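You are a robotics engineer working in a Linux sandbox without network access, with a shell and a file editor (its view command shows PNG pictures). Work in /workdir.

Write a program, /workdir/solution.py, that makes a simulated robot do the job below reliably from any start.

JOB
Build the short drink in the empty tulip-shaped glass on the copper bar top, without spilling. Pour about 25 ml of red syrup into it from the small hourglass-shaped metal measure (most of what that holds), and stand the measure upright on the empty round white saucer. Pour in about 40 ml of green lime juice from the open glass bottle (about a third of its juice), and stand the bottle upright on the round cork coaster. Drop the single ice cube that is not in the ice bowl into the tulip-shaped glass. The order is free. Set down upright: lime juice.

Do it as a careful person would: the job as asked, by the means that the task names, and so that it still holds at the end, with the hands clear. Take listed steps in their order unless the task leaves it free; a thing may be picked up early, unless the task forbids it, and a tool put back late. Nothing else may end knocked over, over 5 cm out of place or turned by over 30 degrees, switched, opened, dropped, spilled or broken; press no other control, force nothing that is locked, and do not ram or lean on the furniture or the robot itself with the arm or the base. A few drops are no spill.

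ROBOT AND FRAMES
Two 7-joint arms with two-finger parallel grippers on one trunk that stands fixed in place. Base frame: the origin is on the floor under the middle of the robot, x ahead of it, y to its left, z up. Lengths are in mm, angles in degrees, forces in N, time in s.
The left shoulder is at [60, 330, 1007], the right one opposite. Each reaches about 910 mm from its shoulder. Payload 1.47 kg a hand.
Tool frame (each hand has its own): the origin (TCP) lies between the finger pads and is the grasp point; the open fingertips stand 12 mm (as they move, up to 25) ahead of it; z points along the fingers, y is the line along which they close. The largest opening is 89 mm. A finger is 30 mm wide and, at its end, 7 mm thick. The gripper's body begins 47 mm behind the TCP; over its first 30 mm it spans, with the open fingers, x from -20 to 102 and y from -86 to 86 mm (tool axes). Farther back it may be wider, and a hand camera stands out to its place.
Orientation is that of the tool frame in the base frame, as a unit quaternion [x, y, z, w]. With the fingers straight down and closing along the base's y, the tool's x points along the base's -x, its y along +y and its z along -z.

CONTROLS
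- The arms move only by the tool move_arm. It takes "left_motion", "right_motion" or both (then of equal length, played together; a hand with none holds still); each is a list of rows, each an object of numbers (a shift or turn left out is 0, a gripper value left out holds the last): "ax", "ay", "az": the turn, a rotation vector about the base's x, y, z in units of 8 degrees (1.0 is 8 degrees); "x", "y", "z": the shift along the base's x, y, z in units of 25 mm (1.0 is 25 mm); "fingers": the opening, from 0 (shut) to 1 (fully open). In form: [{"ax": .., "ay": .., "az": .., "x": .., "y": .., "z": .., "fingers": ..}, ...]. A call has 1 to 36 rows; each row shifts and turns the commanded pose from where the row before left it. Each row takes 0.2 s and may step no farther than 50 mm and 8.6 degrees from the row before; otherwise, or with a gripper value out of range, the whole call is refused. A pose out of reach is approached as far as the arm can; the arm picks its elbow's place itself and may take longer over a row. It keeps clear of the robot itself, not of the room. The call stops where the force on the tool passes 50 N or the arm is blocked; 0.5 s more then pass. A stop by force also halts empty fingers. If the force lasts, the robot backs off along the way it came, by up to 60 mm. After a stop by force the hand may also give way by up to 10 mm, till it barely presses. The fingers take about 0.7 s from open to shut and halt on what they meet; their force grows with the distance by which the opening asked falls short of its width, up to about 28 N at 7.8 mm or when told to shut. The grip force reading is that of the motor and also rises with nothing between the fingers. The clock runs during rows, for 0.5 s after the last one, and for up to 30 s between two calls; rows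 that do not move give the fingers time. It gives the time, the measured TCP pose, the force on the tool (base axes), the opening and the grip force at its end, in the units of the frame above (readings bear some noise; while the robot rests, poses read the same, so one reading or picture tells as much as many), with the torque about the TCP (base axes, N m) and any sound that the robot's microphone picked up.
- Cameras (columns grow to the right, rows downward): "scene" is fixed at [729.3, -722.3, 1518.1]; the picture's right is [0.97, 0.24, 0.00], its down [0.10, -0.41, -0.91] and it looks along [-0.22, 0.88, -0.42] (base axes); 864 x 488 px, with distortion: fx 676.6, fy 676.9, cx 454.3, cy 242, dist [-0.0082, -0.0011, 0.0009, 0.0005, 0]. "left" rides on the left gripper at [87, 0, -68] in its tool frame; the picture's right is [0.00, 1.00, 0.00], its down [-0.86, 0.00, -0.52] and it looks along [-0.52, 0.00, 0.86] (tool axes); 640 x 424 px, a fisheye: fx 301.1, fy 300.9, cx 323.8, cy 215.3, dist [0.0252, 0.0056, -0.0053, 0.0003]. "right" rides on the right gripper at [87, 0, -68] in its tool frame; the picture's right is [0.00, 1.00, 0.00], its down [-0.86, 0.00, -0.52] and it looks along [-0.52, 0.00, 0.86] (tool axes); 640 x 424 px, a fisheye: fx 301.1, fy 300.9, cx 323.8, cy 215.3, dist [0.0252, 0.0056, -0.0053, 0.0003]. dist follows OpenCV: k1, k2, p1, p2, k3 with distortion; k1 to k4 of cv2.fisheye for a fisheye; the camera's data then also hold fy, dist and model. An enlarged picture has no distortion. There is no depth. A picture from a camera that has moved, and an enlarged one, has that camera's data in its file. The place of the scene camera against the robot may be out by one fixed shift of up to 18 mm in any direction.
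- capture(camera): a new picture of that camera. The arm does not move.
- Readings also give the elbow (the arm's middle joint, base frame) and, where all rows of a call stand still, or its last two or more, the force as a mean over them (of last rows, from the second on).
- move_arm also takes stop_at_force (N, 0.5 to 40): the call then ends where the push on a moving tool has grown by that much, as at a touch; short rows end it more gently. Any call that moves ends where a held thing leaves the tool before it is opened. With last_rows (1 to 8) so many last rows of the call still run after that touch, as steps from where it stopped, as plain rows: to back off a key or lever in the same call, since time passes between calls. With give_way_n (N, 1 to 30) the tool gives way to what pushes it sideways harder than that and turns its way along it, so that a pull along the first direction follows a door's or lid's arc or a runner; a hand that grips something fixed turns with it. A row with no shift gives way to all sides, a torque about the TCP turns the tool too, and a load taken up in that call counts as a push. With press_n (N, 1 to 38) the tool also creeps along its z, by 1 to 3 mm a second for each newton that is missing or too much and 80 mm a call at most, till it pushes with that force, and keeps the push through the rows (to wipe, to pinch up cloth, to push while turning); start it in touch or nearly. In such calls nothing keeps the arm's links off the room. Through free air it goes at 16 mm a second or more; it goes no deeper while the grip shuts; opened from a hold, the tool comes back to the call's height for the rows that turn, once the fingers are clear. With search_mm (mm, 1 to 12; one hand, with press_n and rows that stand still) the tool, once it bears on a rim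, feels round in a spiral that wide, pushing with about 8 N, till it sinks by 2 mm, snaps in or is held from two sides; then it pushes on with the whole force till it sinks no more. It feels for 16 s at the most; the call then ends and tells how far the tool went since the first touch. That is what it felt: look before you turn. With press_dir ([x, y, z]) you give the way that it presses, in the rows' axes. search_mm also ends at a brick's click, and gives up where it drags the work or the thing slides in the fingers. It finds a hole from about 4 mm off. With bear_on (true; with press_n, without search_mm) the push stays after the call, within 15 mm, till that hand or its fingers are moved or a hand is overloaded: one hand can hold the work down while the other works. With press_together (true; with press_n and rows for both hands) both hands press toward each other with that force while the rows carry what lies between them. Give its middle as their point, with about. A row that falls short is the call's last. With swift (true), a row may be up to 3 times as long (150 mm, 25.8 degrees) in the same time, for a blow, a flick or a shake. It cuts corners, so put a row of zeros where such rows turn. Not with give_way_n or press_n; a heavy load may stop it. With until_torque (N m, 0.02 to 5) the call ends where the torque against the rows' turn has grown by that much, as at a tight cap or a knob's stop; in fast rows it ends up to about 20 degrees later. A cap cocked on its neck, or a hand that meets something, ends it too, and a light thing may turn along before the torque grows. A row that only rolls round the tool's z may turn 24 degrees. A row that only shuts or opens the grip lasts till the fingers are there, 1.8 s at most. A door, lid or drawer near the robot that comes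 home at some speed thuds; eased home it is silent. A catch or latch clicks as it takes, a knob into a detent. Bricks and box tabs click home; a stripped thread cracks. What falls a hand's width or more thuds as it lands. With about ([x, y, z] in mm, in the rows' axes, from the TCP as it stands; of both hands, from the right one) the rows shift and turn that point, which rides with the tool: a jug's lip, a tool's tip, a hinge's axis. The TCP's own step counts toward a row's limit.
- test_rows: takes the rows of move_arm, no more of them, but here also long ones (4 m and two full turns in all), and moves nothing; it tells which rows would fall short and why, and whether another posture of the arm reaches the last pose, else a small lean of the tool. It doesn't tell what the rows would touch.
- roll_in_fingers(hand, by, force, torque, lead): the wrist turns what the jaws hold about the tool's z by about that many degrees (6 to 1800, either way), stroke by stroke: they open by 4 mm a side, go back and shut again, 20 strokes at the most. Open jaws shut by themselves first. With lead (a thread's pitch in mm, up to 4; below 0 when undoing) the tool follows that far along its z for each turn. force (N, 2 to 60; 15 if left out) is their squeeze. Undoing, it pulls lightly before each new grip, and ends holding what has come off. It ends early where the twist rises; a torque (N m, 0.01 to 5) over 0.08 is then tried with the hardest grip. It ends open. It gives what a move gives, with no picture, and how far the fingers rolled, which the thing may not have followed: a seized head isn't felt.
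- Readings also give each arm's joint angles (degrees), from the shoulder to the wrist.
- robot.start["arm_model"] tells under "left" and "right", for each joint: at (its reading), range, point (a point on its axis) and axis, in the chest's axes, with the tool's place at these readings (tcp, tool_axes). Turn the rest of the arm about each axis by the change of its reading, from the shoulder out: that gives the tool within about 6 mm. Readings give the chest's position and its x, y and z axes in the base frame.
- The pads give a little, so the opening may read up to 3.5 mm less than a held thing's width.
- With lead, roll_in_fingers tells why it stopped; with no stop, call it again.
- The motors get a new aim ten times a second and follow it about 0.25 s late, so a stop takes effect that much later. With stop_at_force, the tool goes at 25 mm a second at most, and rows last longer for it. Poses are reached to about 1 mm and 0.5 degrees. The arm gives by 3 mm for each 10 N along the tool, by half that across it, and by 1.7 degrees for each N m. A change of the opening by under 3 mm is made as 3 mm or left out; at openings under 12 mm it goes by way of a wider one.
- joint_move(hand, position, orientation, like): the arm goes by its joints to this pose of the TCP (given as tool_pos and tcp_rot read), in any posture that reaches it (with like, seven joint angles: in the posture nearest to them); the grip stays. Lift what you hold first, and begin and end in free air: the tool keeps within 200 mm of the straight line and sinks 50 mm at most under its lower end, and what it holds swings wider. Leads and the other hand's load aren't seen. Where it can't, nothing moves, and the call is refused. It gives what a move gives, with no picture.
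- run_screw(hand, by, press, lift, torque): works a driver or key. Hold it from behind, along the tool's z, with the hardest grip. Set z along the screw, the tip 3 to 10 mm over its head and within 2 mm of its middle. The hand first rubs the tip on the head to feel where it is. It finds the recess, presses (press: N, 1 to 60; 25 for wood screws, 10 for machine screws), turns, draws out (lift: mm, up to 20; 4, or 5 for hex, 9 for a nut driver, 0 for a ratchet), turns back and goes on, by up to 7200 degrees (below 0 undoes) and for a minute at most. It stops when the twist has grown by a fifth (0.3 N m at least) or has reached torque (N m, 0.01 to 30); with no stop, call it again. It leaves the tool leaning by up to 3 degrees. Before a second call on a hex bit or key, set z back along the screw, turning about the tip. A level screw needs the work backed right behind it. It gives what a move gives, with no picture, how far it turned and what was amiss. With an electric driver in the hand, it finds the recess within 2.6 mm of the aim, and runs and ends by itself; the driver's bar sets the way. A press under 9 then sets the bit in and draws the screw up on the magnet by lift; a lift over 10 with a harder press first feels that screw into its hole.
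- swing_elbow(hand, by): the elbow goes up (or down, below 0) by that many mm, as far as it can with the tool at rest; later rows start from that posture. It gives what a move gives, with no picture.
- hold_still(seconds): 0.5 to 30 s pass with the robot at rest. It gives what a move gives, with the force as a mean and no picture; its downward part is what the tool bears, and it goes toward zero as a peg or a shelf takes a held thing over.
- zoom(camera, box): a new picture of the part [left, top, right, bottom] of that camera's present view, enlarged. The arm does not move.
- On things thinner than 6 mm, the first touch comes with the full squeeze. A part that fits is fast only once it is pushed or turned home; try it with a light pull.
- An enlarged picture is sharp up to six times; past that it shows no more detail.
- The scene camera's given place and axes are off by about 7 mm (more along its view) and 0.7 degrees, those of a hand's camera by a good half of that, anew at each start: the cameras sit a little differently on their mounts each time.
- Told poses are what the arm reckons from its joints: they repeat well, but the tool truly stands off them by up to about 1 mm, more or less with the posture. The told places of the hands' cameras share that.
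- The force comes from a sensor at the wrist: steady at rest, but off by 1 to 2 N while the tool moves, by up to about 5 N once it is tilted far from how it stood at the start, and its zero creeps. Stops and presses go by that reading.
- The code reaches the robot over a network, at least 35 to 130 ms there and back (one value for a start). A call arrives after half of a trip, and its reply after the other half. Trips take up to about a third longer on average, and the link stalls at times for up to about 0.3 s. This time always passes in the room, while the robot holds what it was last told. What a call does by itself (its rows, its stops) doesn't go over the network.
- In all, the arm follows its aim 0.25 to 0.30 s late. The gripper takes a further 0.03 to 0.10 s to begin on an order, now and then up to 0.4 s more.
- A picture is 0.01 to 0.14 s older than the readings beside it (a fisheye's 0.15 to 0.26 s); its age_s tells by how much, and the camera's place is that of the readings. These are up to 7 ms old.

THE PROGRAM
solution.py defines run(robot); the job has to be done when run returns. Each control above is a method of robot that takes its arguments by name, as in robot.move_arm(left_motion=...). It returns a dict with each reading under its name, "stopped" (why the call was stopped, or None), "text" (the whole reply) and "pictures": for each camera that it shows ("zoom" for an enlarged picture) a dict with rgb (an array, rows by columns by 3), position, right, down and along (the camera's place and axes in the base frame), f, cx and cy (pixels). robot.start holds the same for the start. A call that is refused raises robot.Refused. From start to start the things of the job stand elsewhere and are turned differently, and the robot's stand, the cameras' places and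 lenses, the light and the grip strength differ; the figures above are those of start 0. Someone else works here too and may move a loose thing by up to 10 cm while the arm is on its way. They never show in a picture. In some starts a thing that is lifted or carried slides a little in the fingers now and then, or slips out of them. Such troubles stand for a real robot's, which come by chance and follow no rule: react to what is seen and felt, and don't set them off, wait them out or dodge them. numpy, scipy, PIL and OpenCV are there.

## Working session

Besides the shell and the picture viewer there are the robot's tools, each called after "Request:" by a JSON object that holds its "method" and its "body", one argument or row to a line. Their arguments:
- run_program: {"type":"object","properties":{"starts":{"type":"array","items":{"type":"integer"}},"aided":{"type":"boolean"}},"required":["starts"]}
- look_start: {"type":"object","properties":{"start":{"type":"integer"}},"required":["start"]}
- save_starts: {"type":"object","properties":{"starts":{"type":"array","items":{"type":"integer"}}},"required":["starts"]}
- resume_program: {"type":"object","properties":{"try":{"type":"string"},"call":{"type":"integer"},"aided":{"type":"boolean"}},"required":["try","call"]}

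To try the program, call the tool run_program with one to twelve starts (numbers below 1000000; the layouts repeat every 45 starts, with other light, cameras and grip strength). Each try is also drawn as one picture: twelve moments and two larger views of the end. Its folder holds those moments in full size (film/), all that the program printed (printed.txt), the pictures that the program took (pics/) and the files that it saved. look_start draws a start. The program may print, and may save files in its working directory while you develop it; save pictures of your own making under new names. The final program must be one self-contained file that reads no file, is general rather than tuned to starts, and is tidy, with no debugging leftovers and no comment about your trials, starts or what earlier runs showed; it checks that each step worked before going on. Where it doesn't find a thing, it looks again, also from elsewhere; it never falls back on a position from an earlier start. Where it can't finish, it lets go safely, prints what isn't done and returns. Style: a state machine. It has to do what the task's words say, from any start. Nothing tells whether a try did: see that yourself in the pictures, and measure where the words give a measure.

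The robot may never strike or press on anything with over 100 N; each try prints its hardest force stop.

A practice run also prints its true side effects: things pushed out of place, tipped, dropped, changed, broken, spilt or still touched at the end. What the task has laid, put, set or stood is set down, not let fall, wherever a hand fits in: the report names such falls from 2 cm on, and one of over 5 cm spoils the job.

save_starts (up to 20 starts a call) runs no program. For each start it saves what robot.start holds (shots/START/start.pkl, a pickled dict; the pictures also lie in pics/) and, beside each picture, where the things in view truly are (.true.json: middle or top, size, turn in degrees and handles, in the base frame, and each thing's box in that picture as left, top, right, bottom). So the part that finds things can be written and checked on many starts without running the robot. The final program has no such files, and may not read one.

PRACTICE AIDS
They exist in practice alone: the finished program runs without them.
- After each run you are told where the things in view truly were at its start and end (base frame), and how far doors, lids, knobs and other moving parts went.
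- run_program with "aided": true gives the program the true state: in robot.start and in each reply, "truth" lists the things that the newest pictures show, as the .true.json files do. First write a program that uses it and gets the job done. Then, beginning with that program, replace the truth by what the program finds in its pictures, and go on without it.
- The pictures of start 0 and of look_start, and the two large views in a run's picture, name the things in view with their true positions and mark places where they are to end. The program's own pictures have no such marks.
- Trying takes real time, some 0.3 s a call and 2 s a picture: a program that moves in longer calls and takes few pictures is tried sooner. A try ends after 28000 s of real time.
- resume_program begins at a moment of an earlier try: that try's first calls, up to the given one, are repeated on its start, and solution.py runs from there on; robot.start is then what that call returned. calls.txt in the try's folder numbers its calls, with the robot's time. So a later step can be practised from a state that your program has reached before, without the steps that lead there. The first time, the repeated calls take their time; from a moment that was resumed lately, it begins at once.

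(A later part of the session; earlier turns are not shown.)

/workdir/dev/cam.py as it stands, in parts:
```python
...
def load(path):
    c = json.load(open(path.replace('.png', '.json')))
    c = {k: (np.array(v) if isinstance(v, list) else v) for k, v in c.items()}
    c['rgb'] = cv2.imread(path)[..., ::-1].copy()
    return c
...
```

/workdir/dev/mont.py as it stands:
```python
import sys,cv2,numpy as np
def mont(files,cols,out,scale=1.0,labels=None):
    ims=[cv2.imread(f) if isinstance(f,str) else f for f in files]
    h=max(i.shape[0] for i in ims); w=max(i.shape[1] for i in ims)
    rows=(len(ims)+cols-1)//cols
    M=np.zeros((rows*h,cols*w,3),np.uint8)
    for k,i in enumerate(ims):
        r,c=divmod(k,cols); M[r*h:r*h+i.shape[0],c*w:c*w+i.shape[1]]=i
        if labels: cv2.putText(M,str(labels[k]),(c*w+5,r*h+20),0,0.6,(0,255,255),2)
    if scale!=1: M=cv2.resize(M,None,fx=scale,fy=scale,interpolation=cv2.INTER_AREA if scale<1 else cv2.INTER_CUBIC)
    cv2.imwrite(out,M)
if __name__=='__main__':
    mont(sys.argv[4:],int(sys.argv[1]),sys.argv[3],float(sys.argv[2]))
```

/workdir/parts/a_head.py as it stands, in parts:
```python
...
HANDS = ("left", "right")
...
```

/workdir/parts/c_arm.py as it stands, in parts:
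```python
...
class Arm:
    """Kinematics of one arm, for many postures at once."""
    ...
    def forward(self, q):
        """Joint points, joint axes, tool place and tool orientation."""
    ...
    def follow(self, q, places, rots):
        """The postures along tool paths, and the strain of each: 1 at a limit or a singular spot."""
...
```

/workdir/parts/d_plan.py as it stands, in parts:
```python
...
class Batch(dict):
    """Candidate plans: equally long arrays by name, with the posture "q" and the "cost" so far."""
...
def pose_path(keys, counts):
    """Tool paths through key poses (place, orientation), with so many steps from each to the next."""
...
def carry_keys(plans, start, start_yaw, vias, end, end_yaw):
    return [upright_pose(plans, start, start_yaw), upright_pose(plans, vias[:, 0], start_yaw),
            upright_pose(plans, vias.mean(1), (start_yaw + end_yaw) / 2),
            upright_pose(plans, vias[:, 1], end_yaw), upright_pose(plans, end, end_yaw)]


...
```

```bash
cd /workdir; cat > dev/nullfit.py <<'EOF'
import sys,pickle
for f in ['a_head','b_things','c_arm','d_plan']: exec(open(f'parts/{f}.py').read())
np.set_printoptions(precision=1,suppress=True,linewidth=200)
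model,chest,data=pickle.load(open('runs/010_start25/null.pkl','rb'))
rng=np.random.default_rng(0)
arms={h:Arm(model[h],np.array(chest),rng) for h in HANDS}
def jac(arm,q):
    points,axes,tcp,tool=arm.forward(q)
    return np.concatenate([np.cross(axes,tcp-points),200*axes],-1).T
def null(arm,q):
    n=np.linalg.svd(jac(arm,q))[2][-1]
    return n*np.sign(n[2])
if __name__=='__main__':
  k=0
  for e in data:
    if e['kind']!='mv': continue
    arm=arms[e['hand']]
    _,_,p0,R0=arm.forward(e['q0']); _,_,p1,R1=arm.forward(e['q1'])
    Q,s=arm.follow(e['q0'][None],*pose_path([(p0[None],R0[None]),(p1[None],R1[None])],[20]))
    q=Q[0,-1]; n=null(arm,q); r=np.degrees(n@(e['q1']-q))
    k+=1
    if k<=int(sys.argv[1]): print(e['hand'][0],np.degrees(e['q0']).round().astype(int),'rows',e['rows'],'dt %.1f'%e['dt'],'d %3.0f w %2.0f'%(np.linalg.norm(e['d']),np.linalg.norm(e['w'])),'dq %4.1f'%np.degrees(np.linalg.norm(q-e['q0'])),'null %5.1f'%r,(n*10).round().astype(int))
EOF
export OMP_NUM_THREADS=1 OPENBLAS_NUM_THREADS=1; python3 dev/nullfit.py 72
```

```text
l [ 16 -18  31  93 -67  78 -42] rows 5 dt 1.7 d   0 w  0 dq  0.2 null  -0.1 [-8 -2  5  0  3 -2 -1]
l [ 16 -18  31  94 -67  78 -42] rows 5 dt 1.6 d   0 w  1 dq  1.2 null  -0.0 [-8 -2  5  0  3 -3 -1]
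l [ 16 -19  30  94 -67  77 -42] rows 2 dt 1.0 d   0 w  4 dq  5.8 null   0.2 [-8 -2  5  0  3 -2 -1]
l [ 15 -18  32  94 -69  79 -39] rows 5 dt 1.8 d  18 w 19 dq 28.8 null   0.1 [-8 -2  5  0  2 -3  0]
l [ 10 -18  37 105 -90  79 -23] rows 10 dt 2.6 d  79 w  0 dq 27.5 null  -0.1 [-7  0  7  0  0  0  0]
l [   9    0   42   88 -100   84  -27] rows 5 dt 1.7 d  32 w 10 dq 11.5 null  -0.2 [-7  1  7  0 -1  1  0]
l [ 10   5  42  83 -98  90 -21] rows 5 dt 1.6 d  38 w  6 dq 16.0 null  -0.4 [-6  1  8  0 -2  2  0]
l [  14   14   41   77 -109   92  -22] rows 10 dt 2.6 d  49 w  0 dq 17.1 null  -0.8 [-5  2  8  0 -4  2 -1]
l [  19   24   40   67 -116   94  -24] rows 10 dt 2.7 d  66 w  9 dq 14.0 null  -1.3 [-5  1  8  0 -3  2 -1]
l [-125   22  102   88   36  107  -94] rows 10 dt 2.6 d   0 w  0 dq  0.4 null   0.0 [ 3  6  3  1 -5 -3  4]
l [-125   22  102   88   36  107  -93] rows 5 dt 1.6 d  91 w  1 dq 44.7 null  -0.1 [-6 -5  2 -1  4  3 -4]
l [-148   33  125  113   31   96  -96] rows 2 dt 1.2 d  15 w  3 dq  3.0 null   0.6 [-6 -5  2 -1  4  3 -4]
l [-148   32  127  112   30   98  -96] rows 5 dt 1.6 d  50 w 13 dq 18.9 null  -0.1 [-7 -4  3  0  4  2 -3]
l [-146   23  122  100   29  103  -88] rows 10 dt 2.7 d   2 w  9 dq 21.0 null  -5.2 [-7 -4  3  0  4  2 -4]
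l [-151   33  132  108   22   91  -84] rows 2 dt 1.0 d   0 w  1 dq  1.3 null  -0.1 [-6 -4  3  0  4  2 -4]
l [-150   32  131  107   22   92  -83] rows 10 dt 2.8 d  45 w  1 dq  8.7 null  -0.5 [-6 -4  2  0  4  2 -4]
l [-154   38  132  109   18   95  -83] rows 10 dt 2.6 d   0 w  0 dq  0.0 null   0.0 [-6 -4  2  0  4  2 -4]
l [-154   38  132  109   18   95  -83] rows 5 dt 1.7 d  29 w  0 dq  9.8 null   0.6 [-6 -5  2  0  4  2 -4]
l [-26 -62  12 134   8  51   3] rows 2 dt 1.9 d   0 w  0 dq  0.4 null   0.1 [-6 -1  2  0  6  1 -5]
l [-26 -62  12 134   8  51   3] rows 10 dt 2.6 d  12 w  3 dq  3.0 null  -0.2 [-6 -1  2  0  6  1 -5]
l [-27 -64  13 135   7  52   4] rows 5 dt 1.6 d  94 w 23 dq 28.6 null  -0.7 [-6 -2  3  0  5  0 -4]
l [-29 -45  24 123   3  65   4] rows 10 dt 2.7 d   0 w  1 dq  0.7 null  -0.1 [-6 -2  3  0  5  0 -4]
l [-28 -45  24 122   3  65   3] rows 10 dt 2.6 d   0 w  0 dq  0.0 null   0.0 [-6 -2  3  0  5  0 -4]
l [-28 -45  24 122   3  65   3] rows 2 dt 1.0 d   4 w  4 dq  5.2 null  -0.1 [-6 -2  3  0  5  0 -4]
l [-29 -47  26 125   1  63   5] rows 5 dt 1.6 d   0 w 21 dq 37.6 null  -0.5 [-7 -3  4  0  4  0 -4]
l [-37 -32  33 105  -2  86  14] rows 5 dt 1.7 d   3 w  0 dq  0.8 null  -0.1 [-7 -2  4  0  4  0 -4]
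l [-37 -32  33 105  -2  86  14] rows 2 dt 1.0 d   0 w  5 dq  7.2 null  -0.1 [-7 -2  4  0  4  0 -3]
l [ 62 -14 -43 100  42  90 -90] rows 5 dt 1.6 d   0 w  0 dq  0.3 null   0.1 [-8  2  6  0  2  2 -1]
l [ 62 -14 -43 100  42  90 -90] rows 5 dt 1.6 d  51 w  4 dq 24.2 null   0.8 [-7  0  7  0  0  0  0]
l [ 60   0 -50  88  48  98 -99] rows 2 dt 1.0 d  21 w  7 dq  8.1 null   0.3 [-7  0  7  0  0  0  0]
l [ 62  -1 -47  89  42  96 -99] rows 2 dt 1.0 d   1 w  1 dq  1.1 null  -0.0 [-7  0  7  0  0  0  0]
l [ 62  -2 -47  90  41  95 -98] rows 10 dt 2.7 d  13 w 11 dq 24.8 null   0.7 [-6 -1  8  0 -1 -1  1]
l [  57    8  -48   78   48  110 -107] rows 5 dt 1.6 d   0 w 13 dq 15.5 null   0.8 [-6 -1  8  0 -1 -1  1]
l [ 61   8 -47  74  36 108 -99] rows 5 dt 1.6 d  65 w 25 dq 40.6 null   0.9 [-8  1  6  0  2  0 -1]
l [  72  -11  -34   88   10   98 -103] rows 2 dt 1.0 d   0 w  0 dq  0.2 null   0.0 [-8  1  6  0  2  0 -1]
l [  72  -11  -34   88   10   98 -103] rows 10 dt 2.6 d   0 w  0 dq  0.0 null   0.0 [-8  1  6  0  2  0 -1]
l [101 -25 -90  85 -19  48  -8] rows 10 dt 2.6 d   0 w  0 dq  0.1 null  -0.0 [ 0 -4  3  0 -7  1  4]
l [101 -25 -90  85 -19  48  -8] rows 10 dt 2.6 d   3 w  0 dq  1.8 null   0.0 [ 0 -4  4  0 -7  1  4]
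l [102 -25 -91  84 -19  48  -8] rows 10 dt 2.6 d   1 w  0 dq  0.3 null   0.0 [ 0 -4  4  0 -7  1  4]
l [102 -25 -91  84 -19  48  -8] rows 10 dt 2.7 d  73 w  9 dq 16.0 null  -0.4 [ 2 -4  1  0 -7  1  4]
l [ 95 -25 -78  88 -17  49 -11] rows 10 dt 2.6 d  23 w  5 dq 19.3 null   0.3 [-3  4  0  0  7 -1 -4]
l [ 85 -30 -70  98 -20  41 -13] rows 5 dt 1.6 d   0 w  1 dq  1.7 null   0.1 [-3  4  0  0  7 -1 -4]
l [ 84 -31 -69  99 -20  40 -13] rows 10 dt 2.7 d  27 w  5 dq  7.2 null   0.5 [-4  4  1  0  7 -1 -4]
l [ 83 -27 -66  98 -20  44 -11] rows 5 dt 1.6 d  23 w 10 dq 10.7 null   0.4 [-3  4  1  0  7 -2 -4]
l [ 83 -30 -66 100 -23  37 -17] rows 5 dt 1.7 d   0 w 14 dq 18.6 null  -1.2 [-5  3  2  0  6 -1 -4]
l [ 57  43 -59  62 107  49 -76] rows 10 dt 2.6 d   0 w  0 dq  0.2 null  -0.0 [-3 -3  7  0 -5 -3 -1]
l [ 57  43 -59  62 107  49 -76] rows 2 dt 1.0 d   0 w  5 dq  6.5 null   0.3 [-3 -3  7  0 -5 -3 -1]
l [ 56  43 -59  61 106  50 -70] rows 5 dt 1.7 d  62 w  0 dq 21.2 null   1.6 [-3 -3  7  0 -4 -3 -1]
l [ 69  36 -59  73 105  42 -76] rows 2 dt 1.1 d   0 w  2 dq  3.4 null   0.1 [-3 -3  7  0 -4 -3 -1]
l [ 70  37 -59  73 103  41 -74] rows 10 dt 2.8 d  57 w  4 dq 26.9 null  -1.6 [-2 -3  7  0 -5 -3 -1]
l [ 58  44 -60  57 102  47 -58] rows 5 dt 1.6 d  59 w  4 dq 20.0 null   1.9 [-2 -2  7  0 -6 -3  0]
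l [ 54  44 -62  47  96  48 -43] rows 10 dt 2.6 d   9 w  3 dq  4.5 null   0.3 [-2 -2  7  0 -6 -2  0]
l [ 52  46 -62  44  96  48 -44] rows 2 dt 1.2 d  24 w  0 dq 17.2 null   0.8 [-2 -3  7  0 -5 -3  0]
l [ 60  41 -62  55  96  44 -51] rows 5 dt 1.6 d  50 w  2 dq 20.5 null  -3.4 [-3 -3  7  0 -5 -3  0]
l [-124   20  109  109 -113  -74   80] rows 2 dt 1.1 d   0 w  0 dq  0.4 null   0.0 [-5 -5  1  1  5 -4 -3]
l [-124   20  108  109 -113  -74   80] rows 2 dt 1.0 d  21 w 10 dq 22.4 null  -0.3 [-6 -4  2  1  5 -4 -3]
l [-134   27  122  112 -115  -63   80] rows 5 dt 1.6 d  89 w 16 dq 84.1 null  -3.3 [-2  4  6 -1 -5  3  3]
l [ -77   28   69   80 -123  -75   73] rows 2 dt 1.0 d   7 w  0 dq  1.7 null  -0.1 [-2  3  7 -1 -5  3  3]
l [ -77   28   69   81 -123  -75   72] rows 10 dt 2.6 d  12 w  2 dq  3.4 null  -0.5 [-3  3  7 -1 -5  3  3]
l [ -79   27   69   81 -123  -78   74] rows 5 dt 1.7 d  34 w  8 dq 33.5 null   1.5 [-2  5  5 -1 -5  4  2]
l [ -93   26   80  102 -112  -72   59] rows 5 dt 1.6 d  17 w  2 dq  4.0 null  -0.3 [-1  5  5 -1 -5  4  2]
l [ -95   25   82  101 -111  -74   59] rows 10 dt 2.6 d   0 w  0 dq  0.1 null  -0.0 [-1  5  5 -1 -5  4  2]
l [ -95   25   82  101 -111  -74   59] rows 2 dt 1.0 d  21 w  0 dq  5.2 null  -0.5 [-2  5  6 -1 -5  4  2]
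l [-91  24  91  93 -75 -50  42] rows 5 dt 1.6 d   0 w  0 dq  0.5 null  -0.0 [ 0  5  5  1 -4  5 -3]
l [-91  24  91  93 -75 -50  42] rows 10 dt 2.7 d  83 w  9 dq 34.3 null  -0.4 [-2  5  6  1 -2  4 -4]
l [-66  29  83  87 -65 -46  25] rows 10 dt 2.6 d  34 w 17 dq 56.9 null   0.1 [-7 -4  3 -1  0 -2  5]
l [-104   10  110  101  -46  -45   15] rows 5 dt 1.6 d   4 w  0 dq  0.9 null  -0.2 [-7 -4  3 -1  0 -2  5]
l [-104    9  109  101  -46  -46   15] rows 2 dt 1.0 d   0 w  0 dq  0.0 null   0.0 [-7 -4  3 -1  0 -3  5]
l [-104    9  109  101  -46  -46   15] rows 2 dt 1.0 d   2 w  0 dq  1.4 null  -0.1 [-7 -4  3 -1  0 -3  5]
l [-103    9  108  100  -46  -46   16] rows 10 dt 2.7 d   1 w  1 dq  2.0 null  -0.1 [-7 -4  3 -1  0 -3  5]
l [-103    8  107  100  -46  -46   16] rows 10 dt 2.6 d   1 w 10 dq 27.7 null  -0.7 [-7 -2  5  0  0 -1  3]
l [-108    7  116  104  -32  -49   -4] rows 10 dt 2.6 d   0 w  0 dq  0.1 null   0.0 [-7 -2  5  0  0 -1  3]
```

```bash
cd /workdir; cat > dev/nullfit2.py <<'EOF'
exec(open('dev/nullfit.py').read().split("if __name__")[0])
R=[]
for e in data:
    if e['kind']!='mv': continue
    arm=arms[e['hand']]
    _,_,p0,R0=arm.forward(e['q0']); _,_,p1,R1=arm.forward(e['q1'])
    Q,s=arm.follow(e['q0'][None],*pose_path([(p0[None],R0[None]),(p1[None],R1[None])],[20]))
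    q=Q[0,-1]; n=null(arm,q); r=np.degrees(n@(e['q1']-q))
    e.update(r=r,n=n,dq=np.degrees(Q[0,-1]-e['q0']),mid=Q[0,9])
    R.append(e)
pickle.dump(R,open('/tmp/R.pkl','wb'))
r=np.array([e['r'] for e in R]); dq=np.array([np.linalg.norm(e['dq']) for e in R])
print(len(R),np.percentile(abs(r),[50,80,90,95,99]))
for i in np.argsort(-abs(r))[:28]:
    e=R[i]; arm=arms[e['hand']]
    print(e['hand'][0],np.degrees(e['q0']).round().astype(int),'rows',e['rows'],'dt %.1f'%e['dt'],'d %3.0f w %2.0f'%(np.linalg.norm(e['d']),np.linalg.norm(e['w'])),'dq',e['dq'].round().astype(int),'null %5.1f'%e['r'],(e['n']*10).round().astype(int),'sv %.0f'%np.linalg.svd(jac(arm,e['mid']))[1][-1],'elb',np.round(e['elbow']).astype(int))
# weighted norm: n.W.dq=0 -> r = -sum n_i w_i dq_i
A=np.array([null(arms[e['hand']],e['mid'])*np.sign(null(arms[e['hand']],e['mid'])@e['n'])*e['dq'] for e in R])
sel=abs(r)<4
w=np.linalg.lstsq(A[sel],-r[sel],rcond=0.02)[0]; print((w*100),np.std(r[sel]),np.std((r+A@w)[sel]))
EOF
export OMP_NUM_THREADS=1 OPENBLAS_NUM_THREADS=1; python3 dev/nullfit2.py
```

```text
377 [0.1 0.6 1.1 1.5 4.9]
r [ 31  10  -5  88 -57  25  64] rows 2 dt 1.1 d  24 w  7 dq [-2  2  2 -2 10 -4 -6] null  -8.7 [-6  0  7  0 -3  1  1] sv 48 elb [ 155 -276 1284]
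l [-146   23  122  100   29  103  -88] rows 10 dt 2.7 d   2 w  9 dq [ -8   8  11   8  -5 -11   3] null  -5.2 [-7 -4  3  0  4  2 -4] sv 69 elb [ -33  428 1272]
r [-105   56  140  149  -88    9   67] rows 2 dt 1.1 d   5 w  4 dq [  2   0   0  -2 -19   2  19] null   5.0 [-5 -4  2 -1 -1 -5  4] sv 27 elb [  34 -543 1213]
r [-101   64  148  133  113  -36 -157] rows 10 dt 2.7 d   4 w  6 dq [  8   6  -4  -5   4  -5 -10] null   5.0 [ 4  3  1  1 -6 -4  4] sv 56 elb [  88 -594 1142]
r [  23  -25   12  136   41  -20 -124] rows 5 dt 1.6 d   0 w 17 dq [-23   9  32  -9  27 -22 -17] null  -4.9 [-7 -2  6  0  0  2  2] sv 27 elb [  21 -297 1300]
r [ -95   59  152  122  130  -44 -153] rows 5 dt 1.6 d  77 w 15 dq [ -5   4  -6   8 -12   8  -8] null   4.4 [ 4  3  0  1 -6 -4  5] sv 64 elb [  54 -578 1172]
l [ 127   17 -152  106   68  102 -101] rows 10 dt 2.7 d   0 w 28 dq [ 0 -8  3 -6 -2  5 27] null   3.5 [-7  1  6  0  1  1  0] sv 95 elb [  84  313 1303]
l [ 60  41 -62  55  96  44 -51] rows 5 dt 1.6 d  50 w  2 dq [13 -6 -2 13 -3 -5 -4] null  -3.4 [-3 -3  7  0 -5 -3  0] sv 63 elb [ 158  163 1233]
l [-134   27  122  112 -115  -63   80] rows 5 dt 1.6 d  89 w 16 dq [ 56   2 -51 -33 -10 -12  -5] null  -3.3 [-2  4  6 -1 -5  3  3] sv 36 elb [ 142  468 1258]
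r [105 -11 -35 103 -61 128  97] rows 10 dt 2.7 d 125 w  1 dq [-10  31  -7 -35   8  -8 -19] null  -2.6 [-5 -1  8  0 -3  2  1] sv 83 elb [  81 -190 1269]
l [-85  10 118  88 -60 143 110] rows 5 dt 1.6 d  61 w  0 dq [ -8 -21  -9  -3  14 -16  -8] null  -2.2 [-5  2  8  0 -2  2  2] sv 44 elb [ 112  261 1292]
r [ -81   64  151  133  103  -35 -156] rows 2 dt 1.0 d   0 w  6 dq [-3 -6  3 -1  0 -3  5] null   2.2 [-6 -3  1 -1  5  5 -3] sv 43 elb [ 105 -549 1203]
r [-123   13  140  121   -2   -1  -19] rows 10 dt 2.6 d   0 w 20 dq [ -8  -2   8 -10 -12  21   0] null  -2.1 [-7 -1  6  0  3  0 -2] sv 36 elb [  76 -357 1303]
l [ 58  44 -60  57 102  47 -58] rows 5 dt 1.6 d  59 w  4 dq [ -4   1  -3 -10  -5   2  15] null   1.9 [-2 -2  7  0 -6 -3  0] sv 55 elb [ 228  177 1200]
l [-118   35  118  107  -82  -26   63] rows 10 dt 2.6 d   5 w 19 dq [ -1  -6  -1   9  31 -15 -10] null  -1.9 [-4 -5  0 -1 -2 -4  6] sv 34 elb [  43  461 1274]
r [102   0 -41  99 -60 116  94] rows 10 dt 2.6 d  72 w 22 dq [ -3   1  -3 -11  13  15   4] null   1.7 [-7  0  7  0  0  0  0] sv 87 elb [  89 -281 1299]
r [ 96  20 -44  68 -52 120  77] rows 10 dt 2.6 d  97 w  3 dq [  7 -20   2  31  -8  -4  17] null   1.7 [-7  0  7  0  0  0  0] sv 78 elb [  84 -282 1300]
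l [ 56  43 -59  61 106  50 -70] rows 5 dt 1.7 d  62 w  0 dq [13 -6 -1 13  0 -7 -6] null   1.6 [-3 -3  7  0 -4 -3 -1] sv 70 elb [ 173  164 1227]
l [ 70  37 -59  73 103  41 -74] rows 10 dt 2.8 d  57 w  4 dq [-11   7   0 -17  -3   5  15] null  -1.6 [-2 -3  7  0 -5 -3 -1] sv 67 elb [ 214  165 1201]
l [ -79   27   69   81 -123  -78   74] rows 5 dt 1.7 d  34 w  8 dq [-14  -2  10  21  12   5 -15] null   1.5 [-2  5  5 -1 -5  4  2] sv 52 elb [ 104  468 1267]
r [-87  28 109 107   9  27 -46] rows 5 dt 1.8 d   1 w 24 dq [-37 -16  31  14 -10 -28  26] null  -1.5 [-3 -1  4  0  7  0 -6] sv 61 elb [  74 -370 1302]
r [ 35  28 -51  48  70 107 -73] rows 10 dt 2.7 d  51 w  4 dq [ -2   6   3 -10   4   1   5] null   1.5 [-2 -1  8  0 -6 -2  0] sv 28 elb [ 245 -259 1229]
r [ 96  16 -44  77 -56 125  81] rows 10 dt 2.6 d  73 w  6 dq [ 10 -24   6  24  -6   5  15] null   1.4 [-7  1  7  0  1 -1 -1] sv 85 elb [  90 -318 1303]
r [  50   18 -103   79   84   80  -62] rows 5 dt 1.7 d  52 w  0 dq [-23   5  18 -17   5   3   9] null   1.4 [-1 -4  6  0 -6 -3  0] sv 34 elb [ 185 -327 1277]
l [  5  22  68  78 -69  85  70] rows 5 dt 1.6 d   2 w 21 dq [ 25  17  -7 -40   2  24 -11] null  -1.4 [-1  2  7  0 -6  2  1] sv 44 elb [ 212  188 1220]
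r [-109   57  160  135  127  -29 -144] rows 5 dt 1.6 d  38 w  6 dq [ 13   2  -8 -13   4 -14 -10] null   1.4 [ 4  2  0  1 -6 -3  5] sv 63 elb [  65 -559 1197]
r [ 73  -7 -29 119  27 -14 -27] rows 2 dt 1.0 d   0 w  9 dq [ 31  -7 -30   1 -10   1   8] null  -1.3 [ 1  0  0 -1  7  0 -7] sv 19 elb [ 115 -363 1298]
r [  88   -7 -111   85   31   49  -46] rows 2 dt 1.0 d  32 w  3 dq [-6  2  0  0  8  5 -9] null   1.3 [-6 -1  7  0 -2 -1  1] sv 37 elb [ 101 -384 1297]
[ 6.9  5.9 -5.3 52.6  2.1  3.4 -1.5] 0.6181427379735072 0.5661530410032404
```

```bash
cd /workdir; cat > /tmp/t.py <<'EOF'
exec(open('dev/nullfit.py').read().split("if __name__")[0])
arm=arms['left']
plan=Batch(cost=np.zeros(1),pitch=np.array([14.98]),foot=np.array([[-60.1,0,20.6]]))
vias=np.array([[[563,307,1075.],[499.5,-19.8,1075]]])
keys=carry_keys(plan,np.array([[563,307,965.]]),np.array([107.76]),vias,np.array([[499.5,-19.8,1059]]),np.array([-12.37]))
for q in ([-117.5,-59.9,116.9,75.8,-17.8,102.,109.4],[-119.9,-56.,122.9,75.8,-22.6,103.2,112.4]):
  for n in (6,30):
    Q,s=arm.follow(np.radians([q]),*pose_path(keys,[n]*4))
    print(n,s,np.degrees(Q[0,-1]))
  print(np.degrees(Q[0,::12]).round().astype(int))
for e in data:
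    if e['kind']=='jm':
        arm=arms[e['hand']]; e['r']=np.degrees(null(arm,e['like'])@(e['q1']-e['like']))
J=[e for e in data if e['kind']=='jm']
print(len(J),np.percentile([abs(e['r']) for e in J],[20,50,80,90,95,100]))
for e in sorted(J,key=lambda e:-abs(e['r']))[:12]+J[20:40]:
    arm=arms[e['hand']]
    _,_,p0,R0=arm.forward(e['q0']); _,_,p1,R1=arm.forward(e['q1'])
    Q,s=arm.follow(e['q0'][None],*pose_path([(p0[None],R0[None]),(p1[None],R1[None])],[20]))
    n=null(arm,e['like'])
    print(e['hand'][0],np.degrees(e['like']).round().astype(int),'%.1f'%e['r'],(n*10).round().astype(int),'minnorm %.1f'%np.degrees(n@(Q[0,-1]-e['like'])),'mid %.1f'%np.degrees(n@((arm.low+arm.high)/2-e['like'])), 'elbow off',(arm.forward(e['q1'])[0][3]-arm.forward(e['like'])[0][3]).round())
EOF
export OMP_NUM_THREADS=1 OPENBLAS_NUM_THREADS=1; python3 /tmp/t.py
```

```text
6 [0.6] [-12.8 -22.   49.8 128.8 -98.6  16.5 121.7]
30 [0.2] [-14.9 -23.   51.3 128.7 -98.3  15.3 122.1]
[[-117  -58  116   75  -20  103  107]
 [-118  -56  114   71  -22  106  103]
 [-119  -55  112   66  -24  110   98]
 [-104  -46  110   80  -31   99  100]
 [ -78  -32  104   99  -44   85  105]
 [ -47  -15   90  113  -63   76  110]
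 [ -19  -22   61  125  -68   51  107]
 [ -13  -25   51  130  -81   24  110]
 [ -14  -24   50  128  -94   14  118]
 [ -15  -23   51  128  -96   15  120]]
6 [0.2] [ -57.6   36.3  119.5  132.9 -115.5   64.2  104.8]
30 [0.1] [ -62.1   31.9  121.7  132.5 -113.7   59.9  106.6]
[[-120  -54  122   74  -24  105  110]
 [-120  -53  120   70  -26  108  106]
 [-121  -52  118   65  -28  111  101]
 [-107  -41  117   79  -36  102  103]
 [ -84  -25  115   99  -51   90  109]
 [ -65   -3  114  113  -72   87  114]
 [ -62   18  123  124  -92   85  112]
 [ -63   29  125  130 -107   69  107]
 [ -62   33  123  131 -112   60  105]
 [ -62   32  122  132 -113   60  106]]
218 [ 1.1  2.6  5.9  8.4 12.3 50.4]
r [ 37  -4   4 117  10 -14  -9] -50.4 [-5  0  4  0 -5  0  5] minnorm -67.7 mid 27.4 elbow off [ 5. -1. -0.]
l [ 90 -59 -63  93  11  73 -32] -34.2 [ 3 -5  3  0 -7 -1  4] minnorm -34.3 mid -13.4 elbow off [-26. -52.  59.]
r [  3  -1  11  98   4  20 -16] 33.1 [-7  0  7  0  0  0  0] minnorm 35.6 mid -6.0 elbow off [-1.  1.  0.]
r [ 41   0   0  95 -12  32  -2] 31.7 [-7  0  7  0  0  0  0] minnorm 30.9 mid 29.1 elbow off [-1. -1.  0.]
l [-87  43 104  95 -87 -33  36] -31.1 [ 2  6  3  0 -5  5 -1] minnorm -30.8 mid -46.4 elbow off [ -9. -65.  43.]
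l [ -25    4   -3   81 -110  -54   84] -19.5 [-7  0  7  0 -1  0  0] minnorm -19.3 mid -21.5 elbow off [ 2. -3. -0.]
r [ 0  1 41 93  5 47  0] -15.5 [-7  0  7  0  0  0  0] minnorm -36.1 mid -28.7 elbow off [-0.  1. -0.]
l [ -91   34   92   96 -100  -55   48] -13.6 [ 0  5  4  0 -6  5  1] minnorm -11.9 mid -72.7 elbow off [  2. -27.  16.]
l [-22   0  51  80  21  44  -7] -13.3 [-7  0  7  0  0  0  0] minnorm -40.1 mid -51.7 elbow off [-1. -0.  0.]
r [   8    3    7   95   76   24 -118] 12.7 [-7  0  7  0 -1  0  0] minnorm 13.5 mid 5.9 elbow off [ 1. -2. -0.]
r [ -98   49  151  142 -111   41   94] 12.6 [-7 -3  3 -1  1 -5  2] minnorm 8.3 mid -106.1 elbow off [-28.  18.  12.]
l [ 137    9 -163  104   68  106 -103] 12.3 [-7  0  7  0  1  1  0] minnorm 35.8 mid 191.1 elbow off [ 2. -7. -0.]
l [101 -25 -90  85 -20  48  -7] -0.6 [ 0 -4  3  0 -7  1  4] minnorm -32.7 mid 4.1 elbow off [ 0.  0. -0.]
l [ 74  -3 -65  86   9  47 -24] 2.9 [-7  1  7  0  2  0 -1] minnorm -32.5 mid 92.5 elbow off [-1. -0.  0.]
l [ 69  13 -65  78  43  48 -41] 9.1 [-5 -2  7  0 -4 -2  2] minnorm 7.6 mid 108.6 elbow off [1. 8. 1.]
l [ 64  29 -64  70  77  50 -58] 6.8 [-3 -3  7  0 -5 -3  1] minnorm 25.9 mid 120.0 elbow off [0. 7. 3.]
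l [ 59  45 -64  62 111  51 -75] 6.9 [-2 -3  7  0 -5 -3 -1] minnorm 25.2 mid 123.3 elbow off [1. 6. 5.]
l [ 46  31 -38  73  56  18 -34] 4.4 [-4 -2  6  1 -6 -2  2] minnorm -53.5 mid 85.2 elbow off [0. 5. 2.]
l [ 18  26 -10  77  18  -4 -12] 2.8 [-2  0  2  1 -7  0  6] minnorm -59.4 mid 26.7 elbow off [-0.  2.  1.]
l [-10  21  18  81 -21 -26   9] -0.5 [-4  0  6  1  3  0 -6] minnorm 32.0 mid -1.9 elbow off [-1. -2.  1.]
l [-39  20  41  88 -43 -38  27] -1.4 [-5  1  7  1  1  1 -4] minnorm -19.2 mid -31.2 elbow off [-1. -2.  1.]
l [-68  20  64  95 -66 -51  44] -2.4 [-5  3  7  1 -2  3 -2] minnorm -29.8 mid -62.6 elbow off [-0. -4.  2.]
l [-97  19  86 102 -89 -63  62] -1.7 [-1  5  5  0 -4  5  0] minnorm -30.7 mid -54.9 elbow off [ 1. -4.  1.]
l [-126   19  109  109 -112  -76   79] -3.4 [-6 -5  2  1  4 -4 -2] minnorm 3.1 mid -63.8 elbow off [-2.  7. -3.]
l [ -91   34   92   96 -100  -55   48] -13.6 [ 0  5  4  0 -6  5  1] minnorm -11.9 mid -72.7 elbow off [  2. -27.  16.]
l [-87  43 104  95 -87 -33  36] -31.1 [ 2  6  3  0 -5  5 -1] minnorm -30.8 mid -46.4 elbow off [ -9. -65.  43.]
l [-86   8  88 100 -18 -36 -14] -3.7 [-2  3  5  1  3  1 -7] minnorm -13.0 mid -63.8 elbow off [ 1. -1. -0.]
l [-64   9  59  96  -4 -23 -23] 7.5 [-4  1  6  0  4  0 -6] minnorm 8.5 mid -72.2 elbow off [ 0.  3. -1.]
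l [-43  10  31  91  10 -10 -33] 5.0 [ 1  0  0  0  7  0 -7] minnorm 5.8 mid -25.2 elbow off [ 0. -2.  0.]
l [-21  11   3  87  24   3 -42] 2.2 [-6  0  6  0 -5  0  4] minnorm 29.0 mid 12.4 elbow off [-0.  1. -0.]
l [  1  13 -26  82  38  17 -51] 3.2 [-6 -1  7  0 -4 -1  2] minnorm 42.6 mid 43.1 elbow off [-1.  2.  0.]
l [ 23  14 -54  78  52  30 -61] 4.6 [-5 -2  7  0 -4 -2  2] minnorm 43.1 mid 83.7 elbow off [-2.  3.  1.]
```

```bash
cd /workdir; ls runs/009_start1/pics | grep png | tail -5; python3 dev/mont.py 2 1.2 view/a.png $(ls runs/009_start1/pics/*.png | tail -4)
```

```text
047_right.png
060_left.png
063_left.png
067_left.png
070_left.png
```

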